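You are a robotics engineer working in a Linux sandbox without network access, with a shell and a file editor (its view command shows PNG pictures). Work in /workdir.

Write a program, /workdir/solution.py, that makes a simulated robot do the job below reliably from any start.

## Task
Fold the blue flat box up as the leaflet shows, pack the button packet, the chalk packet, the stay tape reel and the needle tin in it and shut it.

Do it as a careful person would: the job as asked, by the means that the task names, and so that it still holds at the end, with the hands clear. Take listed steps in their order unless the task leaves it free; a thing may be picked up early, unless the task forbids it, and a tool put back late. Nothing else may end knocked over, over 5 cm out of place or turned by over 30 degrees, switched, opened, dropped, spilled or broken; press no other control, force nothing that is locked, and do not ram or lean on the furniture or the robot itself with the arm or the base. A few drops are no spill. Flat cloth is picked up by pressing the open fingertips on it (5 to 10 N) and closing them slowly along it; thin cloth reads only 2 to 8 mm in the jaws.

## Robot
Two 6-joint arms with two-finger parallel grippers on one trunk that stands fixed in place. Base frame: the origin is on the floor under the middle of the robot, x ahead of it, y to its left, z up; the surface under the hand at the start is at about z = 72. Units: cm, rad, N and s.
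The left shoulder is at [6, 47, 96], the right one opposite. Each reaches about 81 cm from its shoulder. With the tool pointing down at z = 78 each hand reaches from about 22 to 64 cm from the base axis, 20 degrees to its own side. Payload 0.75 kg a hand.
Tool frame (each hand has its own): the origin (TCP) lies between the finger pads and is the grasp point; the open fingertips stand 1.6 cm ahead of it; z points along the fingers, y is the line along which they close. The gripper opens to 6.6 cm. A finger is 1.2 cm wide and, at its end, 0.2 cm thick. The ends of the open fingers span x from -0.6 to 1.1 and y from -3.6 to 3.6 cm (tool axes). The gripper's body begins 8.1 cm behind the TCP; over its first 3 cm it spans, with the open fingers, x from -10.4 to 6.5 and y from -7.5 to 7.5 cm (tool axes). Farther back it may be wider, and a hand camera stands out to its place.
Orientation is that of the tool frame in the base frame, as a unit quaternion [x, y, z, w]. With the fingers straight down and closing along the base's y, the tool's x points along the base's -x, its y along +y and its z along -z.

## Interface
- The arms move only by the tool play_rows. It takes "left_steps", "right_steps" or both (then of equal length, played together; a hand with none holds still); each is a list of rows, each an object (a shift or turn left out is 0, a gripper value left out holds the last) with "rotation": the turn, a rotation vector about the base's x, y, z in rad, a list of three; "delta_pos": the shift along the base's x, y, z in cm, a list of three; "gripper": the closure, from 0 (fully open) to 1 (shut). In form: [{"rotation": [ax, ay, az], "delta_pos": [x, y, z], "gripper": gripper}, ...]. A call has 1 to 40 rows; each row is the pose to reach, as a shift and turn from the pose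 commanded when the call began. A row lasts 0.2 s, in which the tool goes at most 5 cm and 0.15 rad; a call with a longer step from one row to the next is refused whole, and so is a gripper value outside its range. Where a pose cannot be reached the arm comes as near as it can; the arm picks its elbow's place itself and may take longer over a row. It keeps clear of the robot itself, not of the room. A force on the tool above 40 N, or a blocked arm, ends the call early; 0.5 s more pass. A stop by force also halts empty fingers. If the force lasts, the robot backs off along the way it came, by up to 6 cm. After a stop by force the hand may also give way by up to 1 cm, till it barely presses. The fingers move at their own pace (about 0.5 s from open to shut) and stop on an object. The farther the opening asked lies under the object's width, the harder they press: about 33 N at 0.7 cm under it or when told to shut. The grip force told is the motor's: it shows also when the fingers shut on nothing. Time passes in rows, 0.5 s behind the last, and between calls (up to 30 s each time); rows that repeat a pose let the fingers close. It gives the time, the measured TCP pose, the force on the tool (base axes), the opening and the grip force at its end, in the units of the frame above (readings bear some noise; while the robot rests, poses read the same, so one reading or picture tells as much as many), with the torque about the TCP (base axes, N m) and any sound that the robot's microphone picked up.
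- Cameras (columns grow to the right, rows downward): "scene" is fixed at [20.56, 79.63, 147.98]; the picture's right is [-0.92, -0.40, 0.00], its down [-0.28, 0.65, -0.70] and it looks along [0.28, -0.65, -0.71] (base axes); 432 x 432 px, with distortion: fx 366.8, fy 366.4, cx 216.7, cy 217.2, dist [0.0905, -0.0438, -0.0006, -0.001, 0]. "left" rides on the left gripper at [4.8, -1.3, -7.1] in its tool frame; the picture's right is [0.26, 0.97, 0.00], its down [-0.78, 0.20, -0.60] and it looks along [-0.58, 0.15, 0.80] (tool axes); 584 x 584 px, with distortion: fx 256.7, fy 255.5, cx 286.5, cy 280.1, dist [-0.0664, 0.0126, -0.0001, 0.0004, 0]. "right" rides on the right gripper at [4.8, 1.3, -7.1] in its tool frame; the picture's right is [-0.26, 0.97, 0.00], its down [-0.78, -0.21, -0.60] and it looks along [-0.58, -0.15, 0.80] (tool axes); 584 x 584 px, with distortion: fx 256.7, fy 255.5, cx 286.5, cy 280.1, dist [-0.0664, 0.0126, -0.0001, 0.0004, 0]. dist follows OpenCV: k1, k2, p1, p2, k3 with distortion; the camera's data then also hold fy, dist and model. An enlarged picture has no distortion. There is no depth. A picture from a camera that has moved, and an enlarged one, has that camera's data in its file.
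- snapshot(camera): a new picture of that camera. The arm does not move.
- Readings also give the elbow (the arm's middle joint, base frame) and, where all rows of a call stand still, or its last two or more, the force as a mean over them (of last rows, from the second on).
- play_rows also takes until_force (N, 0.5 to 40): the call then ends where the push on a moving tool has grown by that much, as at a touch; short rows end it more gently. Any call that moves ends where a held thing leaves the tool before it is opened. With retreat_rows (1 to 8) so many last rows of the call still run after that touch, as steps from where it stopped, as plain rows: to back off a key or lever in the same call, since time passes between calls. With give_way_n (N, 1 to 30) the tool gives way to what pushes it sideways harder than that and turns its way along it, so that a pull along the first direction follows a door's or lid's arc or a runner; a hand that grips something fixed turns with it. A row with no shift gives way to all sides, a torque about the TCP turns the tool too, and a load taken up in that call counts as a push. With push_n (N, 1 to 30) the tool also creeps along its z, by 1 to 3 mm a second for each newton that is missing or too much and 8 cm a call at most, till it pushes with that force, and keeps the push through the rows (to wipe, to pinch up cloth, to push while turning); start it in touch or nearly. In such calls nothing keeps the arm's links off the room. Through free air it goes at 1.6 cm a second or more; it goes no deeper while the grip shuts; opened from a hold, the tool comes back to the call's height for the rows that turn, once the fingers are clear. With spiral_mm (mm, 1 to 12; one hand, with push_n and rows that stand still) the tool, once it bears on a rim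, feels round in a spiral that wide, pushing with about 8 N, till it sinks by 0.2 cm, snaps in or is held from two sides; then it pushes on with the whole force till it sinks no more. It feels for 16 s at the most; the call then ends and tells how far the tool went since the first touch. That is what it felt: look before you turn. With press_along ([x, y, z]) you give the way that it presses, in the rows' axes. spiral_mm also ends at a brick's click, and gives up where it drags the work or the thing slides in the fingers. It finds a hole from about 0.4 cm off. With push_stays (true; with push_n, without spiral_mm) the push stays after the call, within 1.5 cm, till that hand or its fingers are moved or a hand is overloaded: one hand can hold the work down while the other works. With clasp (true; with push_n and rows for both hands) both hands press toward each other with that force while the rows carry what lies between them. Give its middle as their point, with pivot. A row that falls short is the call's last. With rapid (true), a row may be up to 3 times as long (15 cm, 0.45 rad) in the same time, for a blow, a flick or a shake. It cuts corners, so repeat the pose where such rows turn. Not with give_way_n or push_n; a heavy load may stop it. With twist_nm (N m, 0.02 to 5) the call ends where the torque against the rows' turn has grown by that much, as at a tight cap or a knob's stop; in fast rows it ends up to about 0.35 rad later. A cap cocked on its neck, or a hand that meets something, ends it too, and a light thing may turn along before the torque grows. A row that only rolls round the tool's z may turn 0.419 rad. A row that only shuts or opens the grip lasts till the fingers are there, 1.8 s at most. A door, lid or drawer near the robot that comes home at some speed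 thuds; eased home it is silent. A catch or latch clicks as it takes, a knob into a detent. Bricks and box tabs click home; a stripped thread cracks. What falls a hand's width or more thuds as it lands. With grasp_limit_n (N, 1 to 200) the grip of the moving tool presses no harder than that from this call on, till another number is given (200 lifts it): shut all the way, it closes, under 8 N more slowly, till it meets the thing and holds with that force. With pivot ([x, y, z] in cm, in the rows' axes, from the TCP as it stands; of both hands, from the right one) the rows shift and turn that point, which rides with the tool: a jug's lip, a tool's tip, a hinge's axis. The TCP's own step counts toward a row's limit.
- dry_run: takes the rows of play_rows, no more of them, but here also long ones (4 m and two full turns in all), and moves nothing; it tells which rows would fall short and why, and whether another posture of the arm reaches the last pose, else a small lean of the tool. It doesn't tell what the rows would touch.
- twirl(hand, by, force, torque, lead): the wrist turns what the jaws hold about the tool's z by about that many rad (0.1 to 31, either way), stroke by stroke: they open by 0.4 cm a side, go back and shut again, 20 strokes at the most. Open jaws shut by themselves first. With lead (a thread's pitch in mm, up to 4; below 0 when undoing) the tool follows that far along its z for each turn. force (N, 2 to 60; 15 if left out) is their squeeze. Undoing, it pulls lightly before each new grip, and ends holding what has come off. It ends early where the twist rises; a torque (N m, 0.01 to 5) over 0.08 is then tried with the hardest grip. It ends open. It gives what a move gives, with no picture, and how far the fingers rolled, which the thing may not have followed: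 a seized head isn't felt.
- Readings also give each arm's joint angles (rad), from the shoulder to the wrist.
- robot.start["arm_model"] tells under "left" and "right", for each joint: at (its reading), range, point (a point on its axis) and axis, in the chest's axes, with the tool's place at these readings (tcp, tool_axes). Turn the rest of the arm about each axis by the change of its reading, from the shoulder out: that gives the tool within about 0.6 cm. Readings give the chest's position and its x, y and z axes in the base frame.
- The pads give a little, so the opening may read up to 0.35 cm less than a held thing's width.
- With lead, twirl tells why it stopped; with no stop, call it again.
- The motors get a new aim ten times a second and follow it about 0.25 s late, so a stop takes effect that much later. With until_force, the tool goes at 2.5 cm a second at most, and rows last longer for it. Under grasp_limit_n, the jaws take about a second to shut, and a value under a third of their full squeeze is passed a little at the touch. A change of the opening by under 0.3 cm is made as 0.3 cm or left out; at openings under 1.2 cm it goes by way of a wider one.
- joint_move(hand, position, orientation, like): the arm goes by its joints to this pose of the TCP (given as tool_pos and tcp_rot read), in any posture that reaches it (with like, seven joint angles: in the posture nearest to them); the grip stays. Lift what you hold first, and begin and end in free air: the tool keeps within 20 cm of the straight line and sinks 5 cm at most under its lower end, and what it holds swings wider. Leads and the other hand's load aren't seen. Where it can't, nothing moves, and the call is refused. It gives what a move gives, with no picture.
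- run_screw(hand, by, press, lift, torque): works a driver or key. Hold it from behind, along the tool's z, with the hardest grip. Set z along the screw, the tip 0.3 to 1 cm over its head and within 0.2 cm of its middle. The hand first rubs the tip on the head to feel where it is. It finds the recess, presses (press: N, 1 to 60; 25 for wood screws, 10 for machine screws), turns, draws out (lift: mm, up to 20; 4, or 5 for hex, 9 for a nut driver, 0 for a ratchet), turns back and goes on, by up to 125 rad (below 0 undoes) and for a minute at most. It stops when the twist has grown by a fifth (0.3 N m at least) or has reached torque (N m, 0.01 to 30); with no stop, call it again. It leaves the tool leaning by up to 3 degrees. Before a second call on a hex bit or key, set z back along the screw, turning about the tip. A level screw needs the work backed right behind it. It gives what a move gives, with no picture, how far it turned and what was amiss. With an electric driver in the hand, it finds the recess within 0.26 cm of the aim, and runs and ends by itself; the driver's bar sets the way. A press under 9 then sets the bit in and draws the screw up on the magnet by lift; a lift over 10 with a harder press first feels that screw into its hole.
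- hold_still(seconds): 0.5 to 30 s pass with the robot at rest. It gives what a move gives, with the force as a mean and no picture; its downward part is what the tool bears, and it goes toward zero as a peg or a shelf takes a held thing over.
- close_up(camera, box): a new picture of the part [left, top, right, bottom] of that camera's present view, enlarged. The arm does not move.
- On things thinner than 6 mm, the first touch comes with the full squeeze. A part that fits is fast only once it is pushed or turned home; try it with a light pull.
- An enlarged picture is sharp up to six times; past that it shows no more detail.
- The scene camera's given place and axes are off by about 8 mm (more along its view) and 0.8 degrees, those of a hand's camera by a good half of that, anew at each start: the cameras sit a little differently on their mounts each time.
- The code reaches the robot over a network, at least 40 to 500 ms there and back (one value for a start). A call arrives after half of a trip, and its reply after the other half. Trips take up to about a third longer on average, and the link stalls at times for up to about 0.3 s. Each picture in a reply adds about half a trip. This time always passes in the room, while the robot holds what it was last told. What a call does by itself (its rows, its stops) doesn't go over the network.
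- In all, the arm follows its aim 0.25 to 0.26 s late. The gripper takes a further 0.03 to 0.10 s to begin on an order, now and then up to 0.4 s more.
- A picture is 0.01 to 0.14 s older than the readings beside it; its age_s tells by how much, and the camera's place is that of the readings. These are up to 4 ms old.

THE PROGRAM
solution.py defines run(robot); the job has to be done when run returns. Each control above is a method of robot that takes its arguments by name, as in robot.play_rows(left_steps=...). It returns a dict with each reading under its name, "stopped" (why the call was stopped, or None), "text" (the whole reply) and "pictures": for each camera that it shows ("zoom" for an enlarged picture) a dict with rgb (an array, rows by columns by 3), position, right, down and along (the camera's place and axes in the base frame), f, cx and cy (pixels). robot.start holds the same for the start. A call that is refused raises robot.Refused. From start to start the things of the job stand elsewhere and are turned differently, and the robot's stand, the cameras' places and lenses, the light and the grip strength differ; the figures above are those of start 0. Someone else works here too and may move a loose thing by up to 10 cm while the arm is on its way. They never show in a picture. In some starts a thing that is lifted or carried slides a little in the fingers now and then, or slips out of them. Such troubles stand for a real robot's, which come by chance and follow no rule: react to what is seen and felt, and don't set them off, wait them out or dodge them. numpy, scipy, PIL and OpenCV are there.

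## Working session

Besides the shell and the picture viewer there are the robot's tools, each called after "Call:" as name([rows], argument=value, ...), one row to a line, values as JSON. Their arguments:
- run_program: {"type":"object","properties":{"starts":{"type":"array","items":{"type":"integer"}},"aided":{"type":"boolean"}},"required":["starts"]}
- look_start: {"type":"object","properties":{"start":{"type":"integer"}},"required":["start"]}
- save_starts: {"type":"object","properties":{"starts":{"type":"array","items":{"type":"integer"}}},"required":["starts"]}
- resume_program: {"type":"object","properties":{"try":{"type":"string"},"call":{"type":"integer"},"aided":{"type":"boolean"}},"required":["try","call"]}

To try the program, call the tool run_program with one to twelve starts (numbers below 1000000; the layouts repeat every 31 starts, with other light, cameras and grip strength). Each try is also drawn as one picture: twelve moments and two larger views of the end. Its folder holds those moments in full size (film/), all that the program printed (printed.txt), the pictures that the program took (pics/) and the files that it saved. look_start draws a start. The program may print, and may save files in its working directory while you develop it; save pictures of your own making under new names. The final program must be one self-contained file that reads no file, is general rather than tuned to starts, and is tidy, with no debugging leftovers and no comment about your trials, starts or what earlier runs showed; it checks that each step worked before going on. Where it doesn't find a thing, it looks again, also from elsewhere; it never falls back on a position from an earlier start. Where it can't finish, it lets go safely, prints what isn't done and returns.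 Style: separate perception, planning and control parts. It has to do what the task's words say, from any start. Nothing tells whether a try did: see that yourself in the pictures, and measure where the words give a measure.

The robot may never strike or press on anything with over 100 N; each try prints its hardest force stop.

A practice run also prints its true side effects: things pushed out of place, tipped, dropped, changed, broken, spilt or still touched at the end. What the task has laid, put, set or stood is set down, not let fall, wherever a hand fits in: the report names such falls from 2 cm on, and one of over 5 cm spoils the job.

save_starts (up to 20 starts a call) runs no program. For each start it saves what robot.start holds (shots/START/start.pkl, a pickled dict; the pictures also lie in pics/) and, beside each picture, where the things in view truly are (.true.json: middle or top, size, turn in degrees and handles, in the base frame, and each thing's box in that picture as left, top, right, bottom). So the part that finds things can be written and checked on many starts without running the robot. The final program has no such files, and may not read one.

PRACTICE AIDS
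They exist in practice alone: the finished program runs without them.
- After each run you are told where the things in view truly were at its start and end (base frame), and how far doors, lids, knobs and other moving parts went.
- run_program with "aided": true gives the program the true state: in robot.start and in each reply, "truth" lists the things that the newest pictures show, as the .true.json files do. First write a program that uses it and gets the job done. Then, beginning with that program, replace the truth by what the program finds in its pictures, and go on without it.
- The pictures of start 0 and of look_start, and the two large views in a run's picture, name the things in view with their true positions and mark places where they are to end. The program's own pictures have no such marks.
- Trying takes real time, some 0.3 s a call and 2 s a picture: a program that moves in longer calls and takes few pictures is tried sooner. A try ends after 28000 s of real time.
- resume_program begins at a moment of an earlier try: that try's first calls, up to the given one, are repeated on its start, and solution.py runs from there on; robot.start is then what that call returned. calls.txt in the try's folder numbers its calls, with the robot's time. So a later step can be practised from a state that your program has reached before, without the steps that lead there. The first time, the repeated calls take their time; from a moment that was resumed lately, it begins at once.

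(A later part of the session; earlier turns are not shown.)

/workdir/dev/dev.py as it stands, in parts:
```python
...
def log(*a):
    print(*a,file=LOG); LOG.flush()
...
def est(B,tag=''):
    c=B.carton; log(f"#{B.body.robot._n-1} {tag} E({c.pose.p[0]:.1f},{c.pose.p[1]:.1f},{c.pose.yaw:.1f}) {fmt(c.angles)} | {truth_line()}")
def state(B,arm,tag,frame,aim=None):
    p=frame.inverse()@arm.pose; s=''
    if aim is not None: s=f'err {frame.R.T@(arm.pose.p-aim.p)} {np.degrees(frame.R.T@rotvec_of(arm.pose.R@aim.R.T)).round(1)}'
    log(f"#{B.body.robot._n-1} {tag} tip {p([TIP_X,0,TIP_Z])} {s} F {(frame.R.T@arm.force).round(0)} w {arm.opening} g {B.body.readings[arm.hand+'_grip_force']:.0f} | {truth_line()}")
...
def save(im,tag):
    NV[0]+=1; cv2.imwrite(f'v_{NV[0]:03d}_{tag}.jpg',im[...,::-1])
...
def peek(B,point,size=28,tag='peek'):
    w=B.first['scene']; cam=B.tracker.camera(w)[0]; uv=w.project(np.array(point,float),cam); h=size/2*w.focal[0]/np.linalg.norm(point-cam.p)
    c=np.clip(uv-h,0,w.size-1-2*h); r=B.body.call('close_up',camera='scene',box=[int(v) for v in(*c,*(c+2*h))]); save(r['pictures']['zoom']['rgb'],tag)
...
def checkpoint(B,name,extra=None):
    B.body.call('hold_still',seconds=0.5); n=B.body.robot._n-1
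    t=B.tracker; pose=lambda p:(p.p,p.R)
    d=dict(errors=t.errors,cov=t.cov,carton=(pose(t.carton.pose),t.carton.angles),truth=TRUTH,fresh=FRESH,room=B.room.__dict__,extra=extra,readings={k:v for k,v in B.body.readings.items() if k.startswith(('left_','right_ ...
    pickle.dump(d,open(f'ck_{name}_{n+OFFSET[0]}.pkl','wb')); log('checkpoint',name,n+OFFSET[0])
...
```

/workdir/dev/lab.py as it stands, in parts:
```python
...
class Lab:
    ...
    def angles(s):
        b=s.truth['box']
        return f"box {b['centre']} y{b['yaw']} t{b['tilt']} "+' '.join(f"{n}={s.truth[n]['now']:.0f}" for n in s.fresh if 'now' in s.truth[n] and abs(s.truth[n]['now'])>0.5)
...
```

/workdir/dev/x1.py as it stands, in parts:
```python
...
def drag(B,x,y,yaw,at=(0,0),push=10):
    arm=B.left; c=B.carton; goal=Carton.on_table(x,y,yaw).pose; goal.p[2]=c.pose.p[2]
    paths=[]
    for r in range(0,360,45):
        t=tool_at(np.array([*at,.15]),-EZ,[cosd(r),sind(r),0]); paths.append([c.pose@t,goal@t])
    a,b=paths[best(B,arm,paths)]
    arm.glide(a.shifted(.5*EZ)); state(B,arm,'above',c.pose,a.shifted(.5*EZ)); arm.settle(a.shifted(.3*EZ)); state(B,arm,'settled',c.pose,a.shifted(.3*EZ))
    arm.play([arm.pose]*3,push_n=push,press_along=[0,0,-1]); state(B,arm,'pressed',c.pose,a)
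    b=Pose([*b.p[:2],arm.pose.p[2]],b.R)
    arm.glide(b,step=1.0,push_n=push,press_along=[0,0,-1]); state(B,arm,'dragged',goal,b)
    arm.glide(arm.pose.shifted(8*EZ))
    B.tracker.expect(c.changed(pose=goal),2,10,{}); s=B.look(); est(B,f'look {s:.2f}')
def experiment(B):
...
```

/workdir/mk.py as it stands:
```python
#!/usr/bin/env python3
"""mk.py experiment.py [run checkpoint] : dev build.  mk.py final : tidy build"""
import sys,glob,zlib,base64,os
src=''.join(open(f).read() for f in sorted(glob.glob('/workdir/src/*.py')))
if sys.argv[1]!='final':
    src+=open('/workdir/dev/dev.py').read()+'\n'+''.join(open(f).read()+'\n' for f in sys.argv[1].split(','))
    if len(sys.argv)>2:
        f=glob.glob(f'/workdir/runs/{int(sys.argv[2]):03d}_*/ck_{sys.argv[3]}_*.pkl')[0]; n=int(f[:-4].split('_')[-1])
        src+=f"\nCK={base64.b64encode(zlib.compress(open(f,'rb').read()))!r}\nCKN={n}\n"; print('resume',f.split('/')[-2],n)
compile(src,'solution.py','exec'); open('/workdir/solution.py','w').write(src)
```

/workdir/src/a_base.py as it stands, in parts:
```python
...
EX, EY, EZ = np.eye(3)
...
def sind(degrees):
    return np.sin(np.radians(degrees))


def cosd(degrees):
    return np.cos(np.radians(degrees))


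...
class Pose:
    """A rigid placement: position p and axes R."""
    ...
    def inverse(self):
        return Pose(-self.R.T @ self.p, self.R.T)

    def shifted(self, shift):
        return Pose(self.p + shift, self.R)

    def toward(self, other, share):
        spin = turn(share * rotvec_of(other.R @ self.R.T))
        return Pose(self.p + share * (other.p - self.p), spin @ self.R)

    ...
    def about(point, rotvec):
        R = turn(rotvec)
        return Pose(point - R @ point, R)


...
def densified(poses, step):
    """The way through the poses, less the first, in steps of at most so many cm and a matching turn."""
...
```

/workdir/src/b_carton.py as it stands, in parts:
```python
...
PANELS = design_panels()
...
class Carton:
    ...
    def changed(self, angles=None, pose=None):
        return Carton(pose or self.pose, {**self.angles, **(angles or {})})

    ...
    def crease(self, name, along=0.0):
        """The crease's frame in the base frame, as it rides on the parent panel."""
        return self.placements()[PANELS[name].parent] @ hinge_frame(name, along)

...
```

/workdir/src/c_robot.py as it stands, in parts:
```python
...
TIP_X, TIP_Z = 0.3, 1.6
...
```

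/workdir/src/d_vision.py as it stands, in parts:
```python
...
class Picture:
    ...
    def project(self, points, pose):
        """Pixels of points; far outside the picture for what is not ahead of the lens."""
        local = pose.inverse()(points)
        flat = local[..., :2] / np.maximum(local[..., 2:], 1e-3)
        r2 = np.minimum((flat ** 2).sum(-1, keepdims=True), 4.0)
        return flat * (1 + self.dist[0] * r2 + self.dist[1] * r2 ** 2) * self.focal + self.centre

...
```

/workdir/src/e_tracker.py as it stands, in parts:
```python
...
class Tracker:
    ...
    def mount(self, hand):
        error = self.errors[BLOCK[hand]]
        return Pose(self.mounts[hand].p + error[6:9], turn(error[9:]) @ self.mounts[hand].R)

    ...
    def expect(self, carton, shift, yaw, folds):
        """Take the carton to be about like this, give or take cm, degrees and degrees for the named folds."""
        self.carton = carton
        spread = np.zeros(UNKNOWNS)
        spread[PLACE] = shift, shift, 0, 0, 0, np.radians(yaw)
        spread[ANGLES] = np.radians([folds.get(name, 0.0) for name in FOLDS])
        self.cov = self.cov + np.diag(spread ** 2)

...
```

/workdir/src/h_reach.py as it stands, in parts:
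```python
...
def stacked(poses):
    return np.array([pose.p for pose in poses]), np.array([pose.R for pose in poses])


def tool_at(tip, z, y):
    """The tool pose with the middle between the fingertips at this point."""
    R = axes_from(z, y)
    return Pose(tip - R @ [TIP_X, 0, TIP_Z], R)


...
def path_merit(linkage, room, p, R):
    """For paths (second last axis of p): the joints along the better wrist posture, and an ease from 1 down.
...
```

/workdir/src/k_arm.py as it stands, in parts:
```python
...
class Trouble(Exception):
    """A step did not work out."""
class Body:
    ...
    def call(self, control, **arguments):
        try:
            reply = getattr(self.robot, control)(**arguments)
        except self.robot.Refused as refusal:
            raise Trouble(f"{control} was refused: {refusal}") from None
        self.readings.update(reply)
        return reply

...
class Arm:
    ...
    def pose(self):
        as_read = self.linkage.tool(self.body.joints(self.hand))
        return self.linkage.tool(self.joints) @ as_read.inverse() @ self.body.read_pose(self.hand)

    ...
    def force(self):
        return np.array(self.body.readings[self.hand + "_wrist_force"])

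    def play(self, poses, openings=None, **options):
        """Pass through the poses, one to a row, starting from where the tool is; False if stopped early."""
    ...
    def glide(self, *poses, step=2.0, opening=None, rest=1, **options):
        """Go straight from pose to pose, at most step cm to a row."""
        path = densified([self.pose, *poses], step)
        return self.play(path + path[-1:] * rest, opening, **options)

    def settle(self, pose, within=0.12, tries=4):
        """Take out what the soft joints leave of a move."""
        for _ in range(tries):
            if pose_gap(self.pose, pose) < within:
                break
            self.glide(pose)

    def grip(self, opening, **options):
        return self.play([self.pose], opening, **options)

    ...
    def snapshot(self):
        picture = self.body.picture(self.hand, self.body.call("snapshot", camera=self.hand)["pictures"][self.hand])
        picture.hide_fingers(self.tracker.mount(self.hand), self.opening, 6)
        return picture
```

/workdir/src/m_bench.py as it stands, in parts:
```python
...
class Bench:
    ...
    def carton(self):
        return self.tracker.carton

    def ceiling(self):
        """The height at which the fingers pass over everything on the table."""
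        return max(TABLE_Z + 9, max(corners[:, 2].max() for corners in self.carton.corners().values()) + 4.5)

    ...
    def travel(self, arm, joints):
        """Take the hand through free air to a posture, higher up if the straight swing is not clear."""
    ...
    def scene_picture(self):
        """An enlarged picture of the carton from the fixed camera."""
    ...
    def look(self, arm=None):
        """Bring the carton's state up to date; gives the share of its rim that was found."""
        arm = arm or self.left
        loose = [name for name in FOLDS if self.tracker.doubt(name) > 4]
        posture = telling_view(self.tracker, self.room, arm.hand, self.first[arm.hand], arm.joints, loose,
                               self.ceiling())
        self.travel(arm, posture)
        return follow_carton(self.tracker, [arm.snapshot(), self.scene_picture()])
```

```bash
cd /workdir; cat > dev/common.py <<'E'
DOWN=[0,0,-1]
def approach(B,arm,path,back=7.0):
    hover=path[0].shifted(-back*path[0].R[:,2]); hover=hover.shifted(EZ*max(0,B.ceiling()-hover.p[2]))
    full=densified([hover,hover,*path],2.0); q,ease=path_merit(arm.linkage,B.room,*stacked(full)); return hover,q,ease
def best(B,arm,paths):
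    o=[approach(B,arm,p) for p in paths]; i=int(np.argmax([e-0.02*np.abs(q[0]-arm.joints).sum() for h,q,e in o])); log('  ease',[round(float(e),2) for h,q,e in o],o[i][1][0],o[i][1][-1]); 
    if o[i][2]<-.3: raise Trouble('no path')
    B.travel(arm,o[i][1][0]); return i
def pry_pose(C,a,lean,w,flip,lift=0.0):
    z=np.array([sind(lean),0,-cosd(lean)]); e=np.array([cosd(lean),0,sind(lean)])
    return C@tool_at(np.array([-a,0,.15+lift])+e*w/2,z,flip*e)
def pry_plan(L,a,th0,lean0,lean1):
    def ws(th,lean):
        E=L*np.array([cosd(th),sind(th)])+.15*np.array([sind(th),-cosd(th)])*(th>5)-[-a,.15]
        return E@[cosd(lean),sind(lean)],E@[-sind(lean),cosd(lean)]
    s0=ws(th0,lean0)[1]; out=[]
    for lean in np.linspace(lean0,lean1,int(abs(lean1-lean0)/3)+2):
        ths=np.arange(th0,min(lean+90,181),.5); th=ths[np.argmin([abs(ws(t,lean)[1]-s0) for t in ths])]; out.append((lean,th,ws(th,lean)[0]))
    return s0,out
def pry(B,name,lean0,lean1,a=1.3,L=None,push=12,squeeze=10,parts=1,along=0,th0=None,moved=None,pk=False,look=True,bite=1.0):
    arm=B.left; c=B.carton; C=c.crease(name,along); L=L or PANELS[name].length; th0=c.angles[name] if th0 is None else th0
    s0,pl=pry_plan(L,a,th0,lean0,lean1); w0=min(pl[0][2]+.7,6.6); log(f'PRY {name} s0 {s0:.2f}',np.array(pl[0]),np.array(pl[-1]))
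    paths=[[pry_pose(C,a,l,w,f) for l,t,w in pl] for f in(1,-1)]; f=(1,-1)[best(B,arm,paths)]
    arm.grip(w0); above=pry_pose(C,a,lean0,w0,f,.35); arm.glide(above); arm.settle(above,.15,2); state(B,arm,'above',C,above)
    arm.play([arm.pose]*2,push_n=push,press_along=DOWN); state(B,arm,'pressed',C,pry_pose(C,a,lean0,w0,f))
    off=arm.pose.p-pry_pose(C,a,lean0,w0,f).p
    path=[p.shifted(off) for p in paths[f<0]]
    arm.play([path[0]]*5,pl[0][2]-bite,grasp_limit_n=squeeze,push_n=push,press_along=DOWN); state(B,arm,'closed',C,path[0])
    for idx in np.array_split(np.arange(1,len(pl)),parts):
        arm.play([path[i] for i in idx],[max(pl[i][2]-bite,0) for i in idx],push_n=push,press_along=DOWN); state(B,arm,f'lean {pl[idx[-1]][0]:.0f} th {pl[idx[-1]][1]:.0f} w {pl[idx[-1]][2]:.1f}',C,path[idx[-1]])
    if pk: peek(B,C.p+3*EZ,24)
    z=arm.pose.R[:,2]; e=f*arm.pose.R[:,1]; wn=arm.opening; wo=min(6.6,wn+3.5)
    p=arm.pose.shifted(.6*EZ); p2=p.shifted(e*(wo-wn)/2)
    arm.play([p,p.toward(p2,.33),p.toward(p2,.66),p2,p2],[np.nan,wo,wo,wo,wo]); state(B,arm,'opened',C)
    p=arm.pose.shifted(-6*z); arm.glide(p,p.shifted(EZ*max(1,B.ceiling()+2-p.p[2])),opening=wo); arm.grip(6.6)
    if look:
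        B.tracker.expect(c.changed(moved or {name:max(th0,.47*pl[-1][1])}),1,4,{n:15 for n in moved or [name]}); s=B.look(); est(B,f'look {s:.2f}')
E
cat > dev/x.py <<'E'
DRAW=True
def experiment(B):
    pry(B,'left side',-2,45,parts=3,pk=True)
    checkpoint(B,'ls1')
    pry(B,'left side',-20,48,parts=4,pk=True)
    checkpoint(B,'ls2')
E
./mk.py dev/common.py,dev/x.py 13 dragged
```

```text
resume 013_start19 30
```

Call:
resume_program(try="013_start19", call=30, aided=true)

```text
start 19: the program ran to its end; ended at 84 s after 37 calls; force stops 3, the hardest at 67 N; side effects: none; picture: runs/014_start19/film.png
truly, at the start (base frame, cm): blue flat box middle [36.4, 19.9, 72.1], turned -59.0 degrees; button packet middle [41.5, -10.7, 73.6], turned -169.0 degrees; blue flat box inside top [36.5, 20.0, 72.3], turned -59.0 degrees; chalk packet middle [34.7, -20.9, 73.6], turned -169.0 degrees; stay tape reel middle [33.0, -12.4, 73.6], turned -169.0 degrees; needle tin middle [43.2, -19.2, 73.6], turned -169.0 degrees; blue flat box right side middle [42.2, 10.0, 72.1], turned to 0.0 degrees (shut 90.0, open 0.0); blue flat box front wall middle [28.0, 14.9, 72.1], turned to -0.0 degrees (shut 90.0, open 0.0); blue flat box back wall middle [44.8, 24.9, 72.1], turned to -0.0 degrees (shut 90.0, open 0.0); blue flat box right back ear middle [50.6, 15.0, 72.1], turned to 0.0 degrees (shut 90.0, open 0.0); blue flat box right front ear middle [33.6, 4.9, 72.1], turned to -0.0 degrees (shut 90.0, open 0.0); blue flat box wall top middle [25.6, 13.5, 72.1], turned to -0.0 degrees (shut 90.0, open 0.0); blue flat box left side middle [30.5, 29.8, 72.1], turned to 0.0 degrees (shut 90.0, open 0.0); blue flat box inner wall middle [23.4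, 12.2, 72.1], turned to 0.0 degrees (shut 90.0, open 0.0); blue flat box left back ear middle [38.9, 34.7, 72.1], turned to 0.0 degrees (shut 90.0, open 0.0); blue flat box left front ear middle [21.9, 24.7, 72.1], turned to -0.0 degrees (shut 90.0, open 0.0)
truly, at the end (base frame, cm): blue flat box middle [38.1, 27.7, 72.2], turned -70.0 degrees; button packet middle [41.5, -10.7, 73.6], turned -169.0 degrees; blue flat box inside top [38.2, 27.8, 72.3], turned -70.0 degrees; chalk packet middle [34.7, -20.9, 73.6], turned -169.0 degrees; stay tape reel middle [33.0, -12.4, 73.6], turned -169.0 degrees; needle tin middle [43.2, -19.2, 73.6], turned -169.0 degrees; blue flat box left back ear middle [43.2, 41.9, 72.2], turned to 0.1 degrees (shut 90.0, open 0.0); blue flat box left lid wing middle [52.6, 44.2, 72.2], turned to 0.0 degrees (shut 90.0, open 0.0); blue flat box left side middle [34.1, 38.5, 72.2], turned to 0.1 degrees (shut 90.0, open 0.0); blue flat box back wall middle [47.3, 31.1, 72.1], turned to -0.0 degrees (shut 90.0, open 0.0); blue flat box lid middle [55.9, 34.3, 72.2], turned to 0.0 degrees (shut 90.0, open 0.0); blue flat box left front ear middle [24.7, 35.1, 72.2], turned to 0.0 degrees (shut 90.0, open 0.0); blue flat box lid flap middle [64.2, 37.3, 72.2], turned to -0.0 degrees (shut 90.0, open 0.0); blue flat box front wall middle [28.9, 24.4, 72.2], turned to 0.1 degrees (shut 90.0, open 0.0); blue flat box right back ear middle [51.2, 20.3, 72.2], turned to 0.0 degrees (shut 90.0, open 0.0); blue flat box right lid wing middle [59.8, 24.6, 72.2], turned to 0.0 degrees (shut 90.0, open 0.0)
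truly, parts that move: blue flat box right side turns from 90 (shut) to 0 (open) degrees: 0 at the start, 0 to 0 on the way, 0 at the end; blue flat box front wall turns from 90 (shut) to 0 (open) degrees: -0 at the start, -0 to 0.1 on the way, 0.1 at the end; blue flat box back wall turns from 90 (shut) to 0 (open) degrees: -0 at the start, -0 to -0 on the way, -0 at the end; blue flat box right back ear turns from 90 (shut) to 0 (open) degrees: 0 at the start, 0 to 0 on the way, 0 at the end; blue flat box right front ear turns from 90 (shut) to 0 (open) degrees: -0 at the start, -0 to -0 on the way, 0 at the end; blue flat box wall top turns from 90 (shut) to 0 (open) degrees: -0 at the start, -0 to -0 on the way, 0 at the end; blue flat box left side turns from 90 (shut) to 0 (open) degrees: 0 at the start, 0 to 0.6 on the way, 0.1 at the end; blue flat box inner wall turns from 90 (shut) to 0 (open) degrees: 0 at the start, 0 to 0 on the way, 0 at the end
```

```bash
cd /workdir; ./sheet.py v_ -s 480
```

```text
PRY left side s0 0.06 [-2.   -0.03  6.  ] [45.   59.97  5.39]
  ease [0.98, 0.99] [0.27 0.18 2.3  0.05 0.65 0.58] [ 0.61  0.75  1.77 -0.43  1.33  1.22]
#5 above tip [2.19 0.32 0.26] err [ 0.19  0.3  -0.13] [ 0.7 -0.4  0.2] F [ 1.  2. -1.] w 6.6 g 0 | T(38.2,27.9,-70) 
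#6 pressed tip [2.1  0.2  0.09] err [0.1  0.19 0.05] [ 0.3 -0.1  0.2] F [ 6.  7. 26.] w 6.48 g 0 | T(38.2,27.9,-70) 
#7 closed tip [1.98 0.11 0.12] err [ 0.17 -0.08  0.02] [ 0.1 -0.3  0.2] F [ 4.  4. 13.] w 5.48 g 8 | T(38.3,27.9,-70) 
#8 lean 16 th 24 w 5.9 tip [1.85 0.02 0.9 ] err [ 0.23 -0.17 -0.09] [ 0.1  0.4 -0.4] F [ 5.  4. 11.] w 4.88 g 0 | T(38.3,27.9,-70) 
#9 lean 30 th 42 w 5.7 tip [1.53 0.05 1.5 ] err [ 0.26 -0.15 -0.15] [ 0.3 -0.7  0.1] F [ 6.  4. 14.] w 4.78 g 0 | T(38.3,27.9,-70) 
#10 lean 45 th 60 w 5.4 tip [0.8  0.09 1.81] err [ 0.09 -0.09 -0.31] [ 0.  -0.4 -0.3] F [ 7.  4. 15.] w 4.22 g 0 | T(38.3,27.8,-70) 
#12 opened tip [ 0.9  -0.07  2.62]  F [-4. -5.  4.] w 6.48 g 0 | T(38.3,27.7,-70) 
#17 look 0.55 E(38.4,27.7,-69.9)  | T(38.2,27.7,-70) 
checkpoint ls1 48
PRY left side s0 1.91 [-20.    -0.07   5.69] [48.   88.93  4.41]
  ease [0.85, -1.57] [ 0.01  0.12  2.45  0.67  0.54 -0.22] [ 0.63  0.8   1.71 -0.43  1.39  1.23]
   ! 21 play_rows stopped in row 5 (left hand): the force on the tool passed its limit at 67 N (the readings are from after the stop); the commanded pose is now the measured one []
   ! 22 play_rows stopped in row 2 (left hand): the force on the tool passed its limit at 59 N (the readings are from after the stop); the commanded pose is now the measured one []
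   ! 23 play_rows stopped in row 2 (left hand): the force on the tool passed its limit at 56 N (the readings are from after the stop); the commanded pose is now the measured one []
#23 above tip [2.58 0.3  1.16] err [0.92 0.31 1.74] [-0.1  1.2  0.8] F [1. 2. 7.] w 6.58 g 0 | T(38.2,27.7,-70) 
#24 pressed tip [2.64 0.21 1.16] err [0.99 0.23 2.09] [-0.5  1.6  0.9] F [11.  9. 31.] w 6.58 g 0 | T(38.2,27.7,-70) 
#25 closed tip [2.52 0.51 0.78] err [ 0.14  0.27 -0.48] [ 0.3 -0.7 -0.2] F [ 6.  4. 10.] w 4.72 g 1 | T(38.2,27.7,-70) 
#26 lean -2 th 25 w 5.6 tip [2.48 0.07 0.07] err [ 0.02 -0.16 -2.06] [-0.2  0.2 -0.1] F [ 4.  7. 16.] w 4.64 g 0 | T(38.2,27.7,-70) 
#27 lean 15 th 48 w 5.3 tip [2.34 0.22 0.75] err [ 0.11 -0.01 -2.19] [-0.  -0.3 -0.1] F [ 6.  8. 26.] w 4.18 g 0 | T(38.1,27.7,-70) 
#28 lean 33 th 71 w 4.8 tip [1.67 0.2  1.27] err [-0.04 -0.03 -2.29] [ 0.3 -0.3 -0.4] F [ 3.  5. 20.] w 3.56 g 0 | T(38.1,27.7,-70) 
#29 lean 48 th 89 w 4.4 tip [1.29 0.12 1.54] err [ 0.12 -0.11 -2.33] [-0.   0.1 -0.3] F [ 3.  4. 15.] w 3.28 g 0 | T(38.1,27.7,-70) 
#31 opened tip [ 1.82 -0.08  2.74]  F [-6. -3.  3.] w 6.5 g 0 | T(38.1,27.7,-70) 
#36 look 0.54 E(38.4,27.7,-69.8)  | T(38.1,27.7,-70) 
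checkpoint ls2 67
end #37 clock 83.8 real 47

/workdir/runs/014_start19 6
```

View /workdir/tmp/s.png

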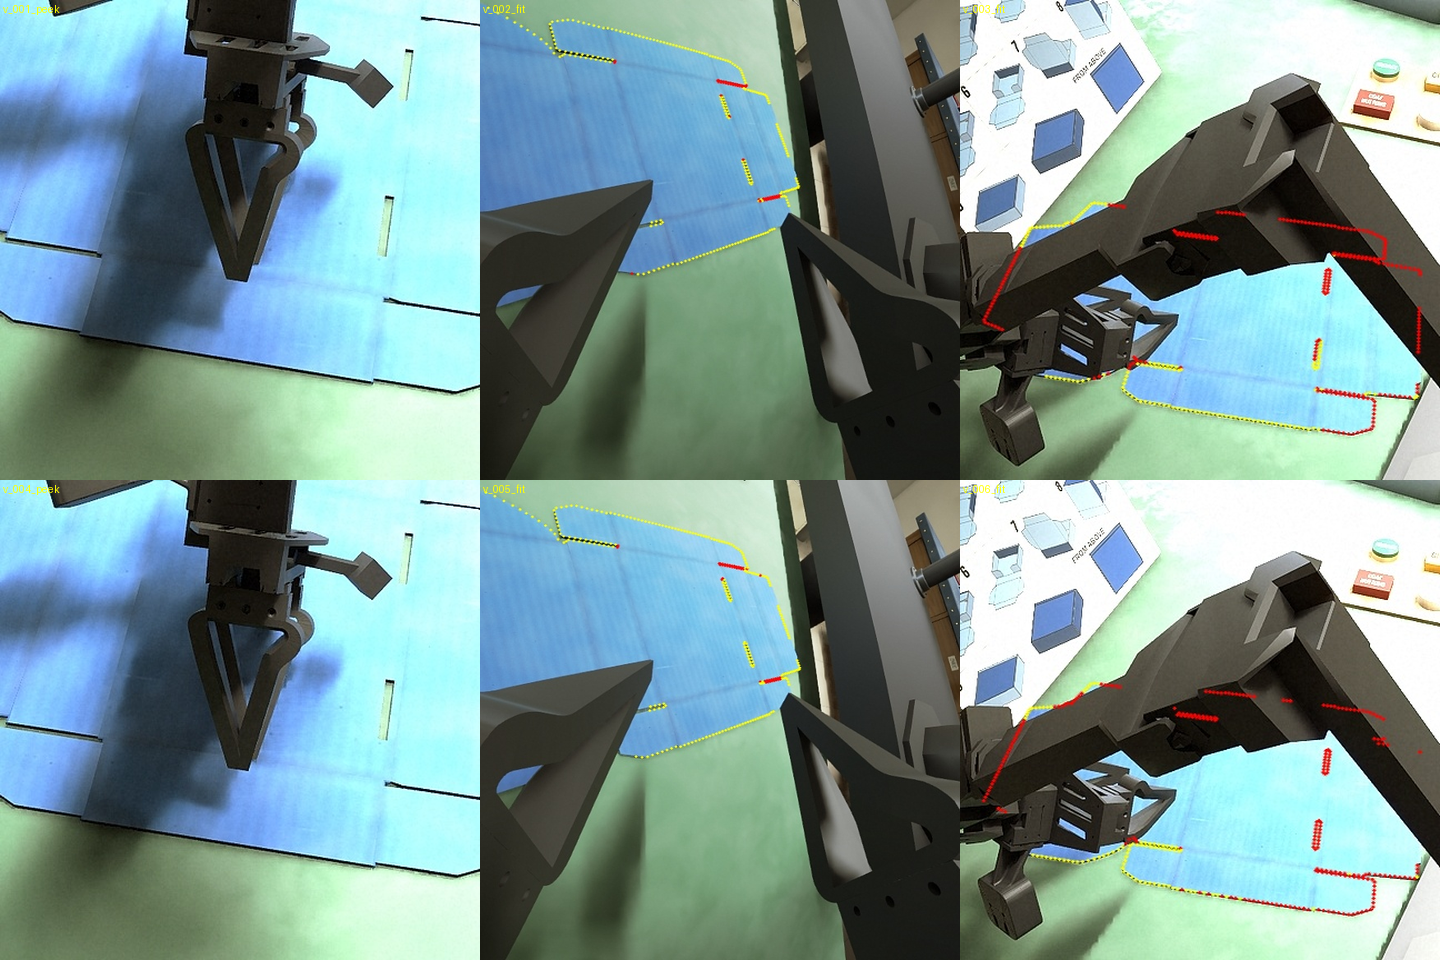

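```bash
cd /workdir; cat > dev/x.py <<'E'
def tipzoom(B,arm,side,tag):
    P=B.first['left']; uv=P.project(np.array([.3,side*arm.opening/2,1.4]),B.tracker.mount('left'))
    r=B.body.call('close_up',camera='left',box=[int(v) for v in(*(uv-50),*(uv+50))]); save(r['pictures']['zoom']['rgb'],tag)
def experiment(B):
    arm=B.left; name='left side'; C=B.carton.crease(name); a=1.3; f=1
    paths=[[pry_pose(C,a,l,6,f) for l in(0,10)]]; best(B,arm,paths)
    for lean0,push,sq in((-3.5,12,10),(-5,12,10),(-3.5,25,20)):
        log('--',lean0,push,sq); arm.grip(6.6)
        above=pry_pose(C,a,lean0,6.6,f,.45); arm.glide(above); arm.settle(above,.15,2)
        arm.play([arm.pose]*2,push_n=push,press_along=DOWN); state(B,arm,'pressed',C,pry_pose(C,a,lean0,6.6,f))
        if lean0==-5: tipzoom(B,arm,f,'pressed'); tipzoom(B,arm,-f,'pressed_in')
        arm.play([arm.pose]*6,4.5,grasp_limit_n=sq,push_n=push,press_along=DOWN); state(B,arm,'closed',C)
        if lean0==-5: tipzoom(B,arm,f,'closed')
        for k in range(4):
            p=arm.pose; piv=p([TIP_X,-f*arm.opening/2,TIP_Z]); t=Pose.about(piv,-C.R[:,1]*np.radians(2.5))@p
            arm.play([p.toward(t,.5),t],push_n=push,press_along=DOWN); z=C.R.T@arm.pose.R[:,2]; state(B,arm,f'lean {np.degrees(np.arctan2(z[0],-z[2])):.1f} now {TRUTH[name]["now"]}',C)
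            if lean0==-5 and k<3: tipzoom(B,arm,f,f'l{k}')
        arm.grip(6.6); arm.glide(arm.pose.shifted(1.5*EZ))
E
./mk.py dev/common.py,dev/x.py 13 dragged
```

```text
resume 013_start19 30
```

Call:
resume_program(try="013_start19", call=30, aided=true)

```text
start 19: the program ran to its end; ended at 80 s after 40 calls; force stops 4, the hardest at 48 N; side effects: none; picture: runs/015_start19/film.png
truly, at the start (base frame, cm): blue flat box middle [36.4, 19.9, 72.1], turned -59.0 degrees; button packet middle [41.5, -10.7, 73.6], turned -169.0 degrees; blue flat box inside top [36.5, 20.0, 72.3], turned -59.0 degrees; chalk packet middle [34.7, -20.9, 73.6], turned -169.0 degrees; stay tape reel middle [33.0, -12.4, 73.6], turned -169.0 degrees; needle tin middle [43.2, -19.2, 73.6], turned -169.0 degrees; blue flat box right side middle [42.2, 10.0, 72.1], turned to 0.0 degrees (shut 90.0, open 0.0); blue flat box front wall middle [28.0, 14.9, 72.1], turned to -0.0 degrees (shut 90.0, open 0.0); blue flat box back wall middle [44.8, 24.9, 72.1], turned to -0.0 degrees (shut 90.0, open 0.0); blue flat box right back ear middle [50.6, 15.0, 72.1], turned to 0.0 degrees (shut 90.0, open 0.0); blue flat box right front ear middle [33.6, 4.9, 72.1], turned to -0.0 degrees (shut 90.0, open 0.0); blue flat box wall top middle [25.6, 13.5, 72.1], turned to -0.0 degrees (shut 90.0, open 0.0); blue flat box left side middle [30.5, 29.8, 72.1], turned to 0.0 degrees (shut 90.0, open 0.0); blue flat box inner wall middle [23.4, 12.2, 72.1], turned to 0.0 degrees (shut 90.0, open 0.0); blue flat box left back ear middle [38.9, 34.7, 72.1], turned to 0.0 degrees (shut 90.0, open 0.0); blue flat box left front ear middle [21.9, 24.7, 72.1], turned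 to -0.0 degrees (shut 90.0, open 0.0)
truly, at the end (base frame, cm): blue flat box middle [38.5, 26.2, 72.2], turned -70.0 degrees; button packet middle [41.5, -10.7, 73.6], turned -169.0 degrees; blue flat box inside top [38.6, 26.3, 72.3], turned -70.0 degrees; chalk packet middle [34.7, -20.9, 73.6], turned -169.0 degrees; stay tape reel middle [33.0, -12.4, 73.6], turned -169.0 degrees; needle tin middle [43.2, -19.2, 73.6], turned -169.0 degrees; blue flat box left side middle [34.6, 37.1, 72.2], turned to 0.0 degrees (shut 90.0, open 0.0); blue flat box left back ear middle [43.8, 40.3, 72.2], turned to 0.1 degrees (shut 90.0, open 0.0); blue flat box left front ear middle [25.2, 33.7, 72.2], turned to 0.1 degrees (shut 90.0, open 0.0); blue flat box back wall middle [47.7, 29.5, 72.2], turned to -0.0 degrees (shut 90.0, open 0.0); blue flat box front wall middle [29.3, 22.9, 72.2], turned to 0.0 degrees (shut 90.0, open 0.0); blue flat box wall top middle [26.7, 22.0, 72.2], turned to -0.0 degrees (shut 90.0, open 0.0); blue flat box left lid wing middle [53.2, 42.6, 72.2], turned to 0.0 degrees (shut 90.0, open 0.0); blue flat box inner wall middle [24.2, 21.2, 72.2], turned to -0.0 degrees (shut 90.0, open 0.0); blue flat box lid middle [56.4, 32.6, 72.2], turned to 0.0 degrees (shut 90.0, open 0.0); blue flat box right side middle [42.3, 15.4, 72.2], turned to 0.0 degrees (shut 90.0, open 0.0)
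truly, parts that move: blue flat box right side turns from 90 (shut) to 0 (open) degrees: 0 at the start, 0 to 0 on the way, 0 at the end; blue flat box front wall turns from 90 (shut) to 0 (open) degrees: -0 at the start, -0 to -0 on the way, 0 at the end; blue flat box back wall turns from 90 (shut) to 0 (open) degrees: -0 at the start, -0 to -0 on the way, -0 at the end; blue flat box right back ear turns from 90 (shut) to 0 (open) degrees: 0 at the start, 0 to 0 on the way, 0 at the end; blue flat box right front ear turns from 90 (shut) to 0 (open) degrees: -0 at the start, -0 to -0 on the way, 0 at the end; blue flat box wall top turns from 90 (shut) to 0 (open) degrees: -0 at the start, -0 to -0 on the way, -0 at the end; blue flat box left side turns from 90 (shut) to 0 (open) degrees: 0 at the start, 0 to 0.8 on the way, 0 at the end; blue flat box inner wall turns from 90 (shut) to 0 (open) degrees: 0 at the start, 0 to 0 on the way, -0 at the end
```

```bash
cd /workdir; ./sheet.py v_ -s 400
```

```text
  ease [1.0] [ 0.29  0.19  2.27 -0.    0.68  0.64] [ 0.39  0.45  2.19 -0.22  0.63  0.92]
-- -3.5 12 10
#4 pressed tip [ 1.97 -0.07  0.1 ] err [-0.02 -0.07  0.16] [ 0.1 -0.  -0. ] F [ 4.  5. 29.] w 6.6 g 0 | T(38.2,27.9,-70) 
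#5 closed tip [ 2.39 -0.09  0.08]  F [ 1. -0.  6.] w 4.5 g 1 | T(38.3,27.8,-70) 
#6 lean -1.2 now 0.8 tip [ 2.41 -0.09  0.11]  F [ 6.  5. 20.] w 4.5 g 2 | T(38.3,27.8,-70) 
#7 lean 1.3 now 0.4 tip [ 2.37 -0.08  0.24]  F [3. 3. 8.] w 4.44 g 0 | T(38.3,27.8,-70) 
#8 lean 3.6 now 0.1 tip [ 2.34 -0.1   0.3 ]  F [ 4.  4. 16.] w 4.4 g 0 | T(38.3,27.8,-70) 
#9 lean 6.2 now 0.0 tip [ 2.36 -0.22  0.39]  F [ 2.  2. 10.] w 4.42 g 0 | T(38.3,27.8,-70) 
-- -5 12 10
#15 pressed tip [ 1.86 -0.22  0.23] err [-0.11 -0.19  0.37] [-0.9  0.5 -0.1] F [ 0.  3. 17.] w 6.56 g 0 | T(38.4,27.0,-70) 
#18 closed tip [ 2.54 -0.22  0.11]  F [ 4. -1.  7.] w 4.44 g 2 | T(38.4,27.0,-70) 
#20 lean -2.9 now -0.0 tip [ 2.51 -0.29  0.06]  F [ 8.  8. 25.] w 4.48 g 0 | T(38.4,27.0,-70) 
#22 lean -0.7 now -0.0 tip [ 2.49 -0.18  0.15]  F [3. 1. 4.] w 4.58 g 0 | T(38.4,26.9,-70) 
#24 lean 1.9 now -0.0 tip [ 2.41 -0.2   0.25]  F [ 6.  7. 21.] w 4.48 g 0 | T(38.4,26.9,-70) 
#26 lean 4.8 now -0.0 tip [ 2.44 -0.17  0.38]  F [ 4.  4. 11.] w 4.52 g 0 | T(38.4,26.9,-70) 
-- -3.5 25 20
#33 pressed tip [2.09 0.03 0.09] err [0.1  0.03 0.15] [0.  0.  0.2] F [ 4.  5. 29.] w 6.6 g 0 | T(38.5,26.4,-70) 
   ! 34 play_rows stopped in row 1 (left hand): the force on the tool passed its limit at 48 N (the readings are from after the stop); the commanded pose is now the measured one []
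#34 closed tip [ 2.52 -0.01  0.08]  F [-2. -0.  2.] w 5.74 g 0 | T(38.5,26.4,-70) 
   ! 35 play_rows stopped in row 2 (left hand): the force on the tool passed its limit at 40 N (the readings are from after the stop); the commanded pose is now the measured one []
#35 lean -1.5 now -0.0 tip [ 2.54 -0.04  0.11]  F [2. 0. 5.] w 5.76 g 0 | T(38.5,26.4,-70) 
   ! 36 play_rows stopped in row 2 (left hand): the force on the tool passed its limit at 40 N (the readings are from after the stop); the commanded pose is now the measured one []
#36 lean 0.2 now -0.0 tip [ 2.49 -0.06  0.22]  F [2. 1. 5.] w 5.74 g 0 | T(38.5,26.4,-70) 
   ! 37 play_rows stopped in row 2 (left hand): the force on the tool passed its limit at 40 N (the readings are from after the stop); the commanded pose is now the measured one []
#37 lean 2.2 now -0.0 tip [ 2.47 -0.07  0.31]  F [ 1. -0.  5.] w 5.74 g 0 | T(38.5,26.4,-70) 
#38 lean 3.8 now -0.0 tip [ 2.44 -0.13  0.39]  F [ 8. 12. 36.] w 5.62 g 0 | T(38.5,26.4,-70) 
end #40 clock 80.2 real 46

/workdir/runs/015_start19 6
```

View /workdir/tmp/s.png

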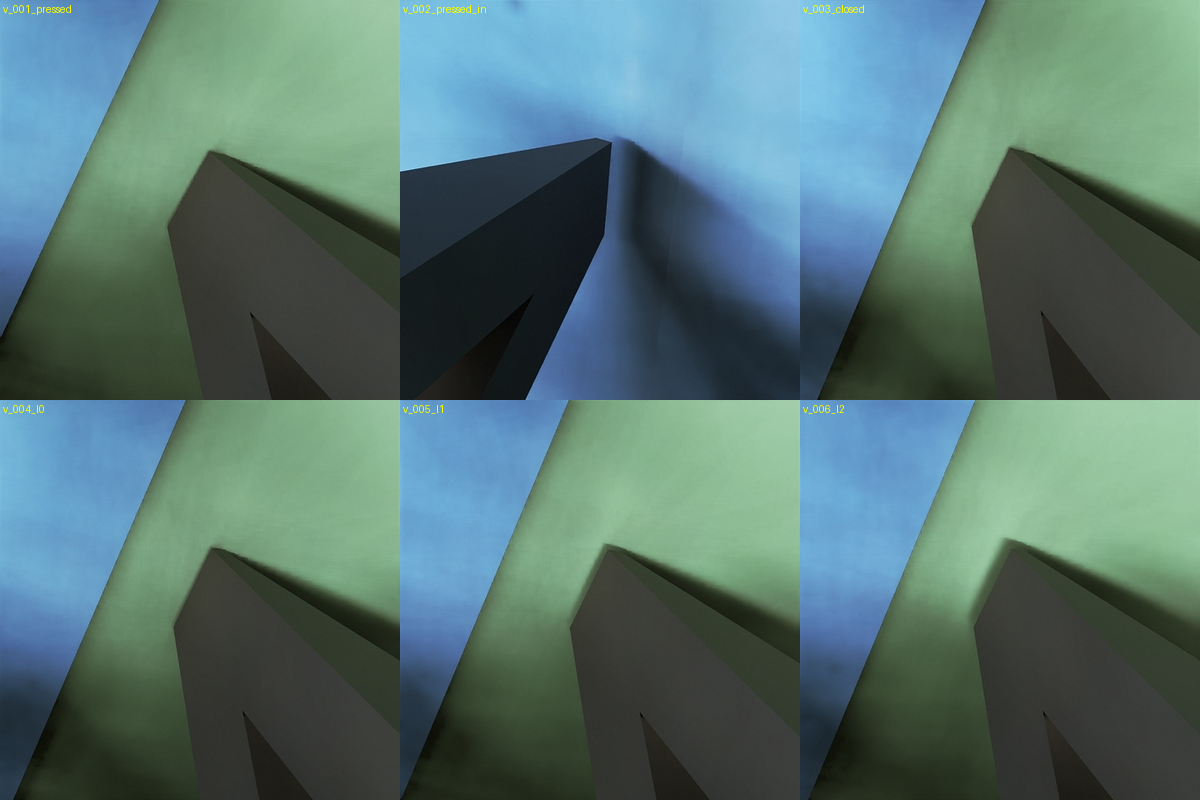

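```bash
cd /workdir; python3 - <<'E'
s=open('src/m_bench.py').read()
s=s.replace("[arm.snapshot(), self.scene_picture()]","[arm.snapshot()]")
open('src/m_bench.py','w').write(s)
s=open('src/k_arm.py').read()
s=s.replace('''    def grip(self''','''    def press(self, newtons, most=1.2):
        """Sink in small steps till the tool bears about this hard on what is under it."""
        while most > 0 and self.force[2] < newtons - 3:
            step = min(0.3, (newtons - self.force[2]) / 50)
            most -= step
            self.play([self.pose.shifted(-step * EZ)])
        return most > 0

    def grip(self''')
open('src/k_arm.py','w').write(s)
E
cat >> dev/common.py <<'E'
def tipzoom(B,arm,side,tag):
    P=B.first['left']; uv=P.project(np.array([.3,side*arm.opening/2,1.4]),B.tracker.mount('left'))
    r=B.body.call('close_up',camera='left',box=[int(v) for v in(*(uv-50),*(uv+50))]); save(r['pictures']['zoom']['rgb'],tag)
def tips(B,arm,C,f,tag,name):
    p=C.inverse()@arm.pose; w=arm.opening; z=p.R[:,2]
    log(f"#{B.body.robot._n-1} {tag} lean {np.degrees(np.arctan2(z[0],-z[2])):.1f} in {p([TIP_X,-f*w/2,TIP_Z])[[0,2]]} out {p([TIP_X,f*w/2,TIP_Z])[[0,2]]} F {(C.R.T@arm.force).round(0)} M {(C.R.T@B.body.readings['left_wrist_torque'])[1]:.2f} w {w} g {B.body.readings['left_grip_force']:.0f} now {TRUTH.get(name,{}).get('now')} box {TRUTH['box']['centre'][:2] if 'box' in TRUTH else ''}")
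E
cat > dev/x.py <<'E'
def experiment(B):
    arm=B.left; name='left side'; a=1.5; f=1
    for lean0,push,sq in((-2.7,20,6),(-2.7,22,12)):
        C=B.carton.crease(name); paths=[[pry_pose(C,a,l,6,f) for l in(0,10)]]; best(B,arm,paths)
        log('--',lean0,push,sq)
        above=pry_pose(C,a,lean0,6.6,f,.4); arm.glide(above); arm.settle(above,.15,2); tips(B,arm,C,f,'above',name)
        arm.press(push); tips(B,arm,C,f,'pressed',name)
        arm.play([arm.pose]*6,4.8,grasp_limit_n=sq); tips(B,arm,C,f,'closed',name)
        tipzoom(B,arm,f,'closed')
        for k in range(6):
            p=arm.pose; piv=p([TIP_X,-f*arm.opening/2,TIP_Z]); t=Pose.about(piv,-C.R[:,1]*np.radians(1.5 if k<3 else 5))@p
            arm.play([p.toward(t,.5),t]); tips(B,arm,C,f,'',name)
            if k in(1,4): tipzoom(B,arm,f,f'l{k}')
        arm.glide(arm.pose.shifted(1.5*EZ)); arm.grip(6.6); arm.glide(arm.pose.shifted(6*EZ))
        B.tracker.expect(B.carton,1,4,{name:10}); s=B.look(); est(B,f'look {s:.2f}')
        if B.carton.angles[name]>2: break
E
./mk.py dev/common.py,dev/x.py 13 dragged
```

```text
resume 013_start19 30
```

Call:
resume_program(try="013_start19", call=30, aided=true)

```text
start 19: the program ran to its end; ended at 89 s after 43 calls; force stops 0; side effects: none; picture: runs/016_start19/film.png
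truly, at the start (base frame, cm): blue flat box middle [36.4, 19.9, 72.1], turned -59.0 degrees; button packet middle [41.5, -10.7, 73.6], turned -169.0 degrees; blue flat box inside top [36.5, 20.0, 72.3], turned -59.0 degrees; chalk packet middle [34.7, -20.9, 73.6], turned -169.0 degrees; stay tape reel middle [33.0, -12.4, 73.6], turned -169.0 degrees; needle tin middle [43.2, -19.2, 73.6], turned -169.0 degrees; blue flat box right side middle [42.2, 10.0, 72.1], turned to 0.0 degrees (shut 90.0, open 0.0); blue flat box front wall middle [28.0, 14.9, 72.1], turned to -0.0 degrees (shut 90.0, open 0.0); blue flat box back wall middle [44.8, 24.9, 72.1], turned to -0.0 degrees (shut 90.0, open 0.0); blue flat box right back ear middle [50.6, 15.0, 72.1], turned to 0.0 degrees (shut 90.0, open 0.0); blue flat box right front ear middle [33.6, 4.9, 72.1], turned to -0.0 degrees (shut 90.0, open 0.0); blue flat box wall top middle [25.6, 13.5, 72.1], turned to -0.0 degrees (shut 90.0, open 0.0); blue flat box left side middle [30.5, 29.8, 72.1], turned to 0.0 degrees (shut 90.0, open 0.0); blue flat box inner wall middle [23.4, 12.2, 72.1], turned to 0.0 degrees (shut 90.0, open 0.0); blue flat box left back ear middle [38.9, 34.7, 72.1], turned to 0.0 degrees (shut 90.0, open 0.0); blue flat box left front ear middle [21.9, 24.7, 72.1], turned to -0.0 degrees (shut 90.0, open 0.0)
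truly, at the end (base frame, cm): blue flat box middle [38.2, 28.1, 72.2], turned -71.0 degrees; button packet middle [41.5, -10.7, 73.6], turned -169.0 degrees; blue flat box inside top [38.3, 28.2, 72.3], turned -71.0 degrees; chalk packet middle [34.7, -20.9, 73.6], turned -169.0 degrees; stay tape reel middle [33.0, -12.4, 73.6], turned -169.0 degrees; needle tin middle [43.2, -19.2, 73.6], turned -169.0 degrees; blue flat box front wall middle [28.9, 24.9, 72.2], turned to 0.0 degrees (shut 90.0, open 0.0); blue flat box wall top middle [26.4, 24.0, 72.2], turned to 0.0 degrees (shut 90.0, open 0.0); blue flat box inner wall middle [23.9, 23.1, 72.2], turned to 0.0 degrees (shut 90.0, open 0.0); blue flat box left front ear middle [24.9, 35.6, 72.3], turned to 0.0 degrees (shut 90.0, open 0.0); blue flat box left side middle [34.4, 39.0, 72.3], turned to 4.3 degrees (shut 90.0, open 0.0); blue flat box right front ear middle [32.5, 13.9, 72.2], turned to 0.0 degrees (shut 90.0, open 0.0); blue flat box right side middle [42.0, 17.2, 72.2], turned to 0.0 degrees (shut 90.0, open 0.0); blue flat box back wall middle [47.4, 31.3, 72.2], turned to -0.0 degrees (shut 90.0, open 0.0); blue flat box left back ear middle [43.5, 42.2, 72.3], turned to 0.0 degrees (shut 90.0, open 0.0); blue flat box right back ear middle [51.1, 20.5, 72.2], turned to 0.0 degrees (shut 90.0, open 0.0)
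truly, parts that move: blue flat box right side turns from 90 (shut) to 0 (open) degrees: 0 at the start, 0 to 0 on the way, 0 at the end; blue flat box front wall turns from 90 (shut) to 0 (open) degrees: -0 at the start, -0 to -0 on the way, 0 at the end; blue flat box back wall turns from 90 (shut) to 0 (open) degrees: -0 at the start, -0 to -0 on the way, -0 at the end; blue flat box right back ear turns from 90 (shut) to 0 (open) degrees: 0 at the start, 0 to 0 on the way, 0 at the end; blue flat box right front ear turns from 90 (shut) to 0 (open) degrees: -0 at the start, -0 to -0 on the way, 0 at the end; blue flat box wall top turns from 90 (shut) to 0 (open) degrees: -0 at the start, -0 to -0 on the way, 0 at the end; blue flat box left side turns from 90 (shut) to 0 (open) degrees: 0 at the start, 0 to 21.6 on the way, 4.3 at the end; blue flat box inner wall turns from 90 (shut) to 0 (open) degrees: 0 at the start, 0 to 0 on the way, 0 at the end
```

```bash
cd /workdir; ./sheet.py v_ -s 300
```

```text
  ease [1.0] [ 0.3   0.19  2.27 -0.    0.68  0.65] [ 0.39  0.45  2.19 -0.22  0.63  0.92]
-- -2.7 20 6
#4 above lean -2.7 in [-1.44  0.33] out [5.15 0.02] F [-2. -3. -4.] M -0.01 w 6.6 g 0 now 0.1 box [38.2, 27.9]
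#7 pressed lean -3.2 in [-1.61  0.29] out [ 4.98 -0.08] F [ 2.  1. 21.] M -0.84 w 6.6 g 0 now 0.1 box [38.2, 27.9]
#8 closed lean -3.0 in [-0.66  0.18] out [ 4.99 -0.12] F [ 4.  3. 23.] M -0.74 w 5.66 g 5 now 0.1 box [38.2, 28.0]
#10  lean -1.8 in [-0.65  0.19] out [4.79 0.02] F [ 5.  6. 18.] M 0.54 w 5.44 g 6 now 1.4 box [38.2, 27.9]
#11  lean -0.3 in [-0.66  0.18] out [4.78 0.15] F [ 5.  5. 16.] M 0.51 w 5.44 g 6 now 3.0 box [38.2, 27.9]
#13  lean 1.1 in [-0.7   0.19] out [4.74 0.3 ] F [ 5.  5. 16.] M 0.51 w 5.44 g 6 now 4.8 box [38.2, 27.9]
#14  lean 6.0 in [-0.68  0.21] out [4.71 0.78] F [ 5.  4. 16.] M 0.53 w 5.42 g 6 now 10.6 box [38.2, 27.9]
#15  lean 11.4 in [-0.57  0.25] out [4.12 1.19] F [ 1.  2. 11.] M 0.22 w 4.78 g 0 now 0.0 box [38.2, 28.0]
#17  lean 16.1 in [-0.58  0.24] out [4.02 1.57] F [ 1.  2. 11.] M 0.24 w 4.78 g 0 now 0.0 box [38.2, 28.0]
#22 look 0.91 E(38.3,28.1,-70.5)  | T(38.1,28.1,-70) 
  ease [1.0] [ 0.29  0.19  2.27 -0.    0.68  0.63] [ 0.39  0.45  2.19 -0.22  0.63  0.92]
-- -2.7 22 12
#25 above lean -2.8 in [-1.48  0.47] out [5.12 0.14] F [-2. -2.  0.] M -0.04 w 6.6 g 0 now 0.0 box [38.1, 28.1]
#28 pressed lean -3.1 in [-1.51  0.25] out [ 5.08 -0.11] F [ 1.  2. 19.] M -0.71 w 6.6 g 0 now 0.0 box [38.1, 28.1]
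#29 closed lean -3.1 in [-0.41  0.2 ] out [ 4.86 -0.08] F [ 4.  3. 19.] M 0.09 w 5.28 g 8 now -0.0 box [38.1, 28.3]
#31  lean -1.8 in [-0.42  0.19] out [4.86 0.03] F [ 4.  4. 19.] M 0.54 w 5.28 g 9 now 1.3 box [38.1, 28.3]
#32  lean -0.4 in [-0.42  0.18] out [4.86 0.15] F [ 5.  4. 22.] M 0.69 w 5.28 g 9 now 3.0 box [38.1, 28.3]
#34  lean 1.0 in [-0.42  0.2 ] out [4.86 0.3 ] F [ 6.  5. 19.] M 0.63 w 5.28 g 8 now 4.7 box [38.1, 28.3]
#35  lean 6.0 in [-0.41  0.21] out [4.8  0.76] F [ 4.  5. 18.] M 0.60 w 5.24 g 8 now 10.4 box [38.1, 28.3]
#36  lean 11.5 in [-0.42  0.22] out [4.69 1.26] F [ 4.  4. 17.] M 0.65 w 5.22 g 7 now 16.5 box [38.1, 28.3]
#38  lean 16.1 in [-0.41  0.22] out [4.56 1.66] F [ 3.  3. 17.] M 0.55 w 5.18 g 7 now 21.6 box [38.1, 28.3]
#43 look 0.99 E(38.4,28.1,-70.6) LS=4 | T(38.2,28.1,-71) LS=4
end #43 clock 88.8 real 57

/workdir/runs/016_start19 6
```

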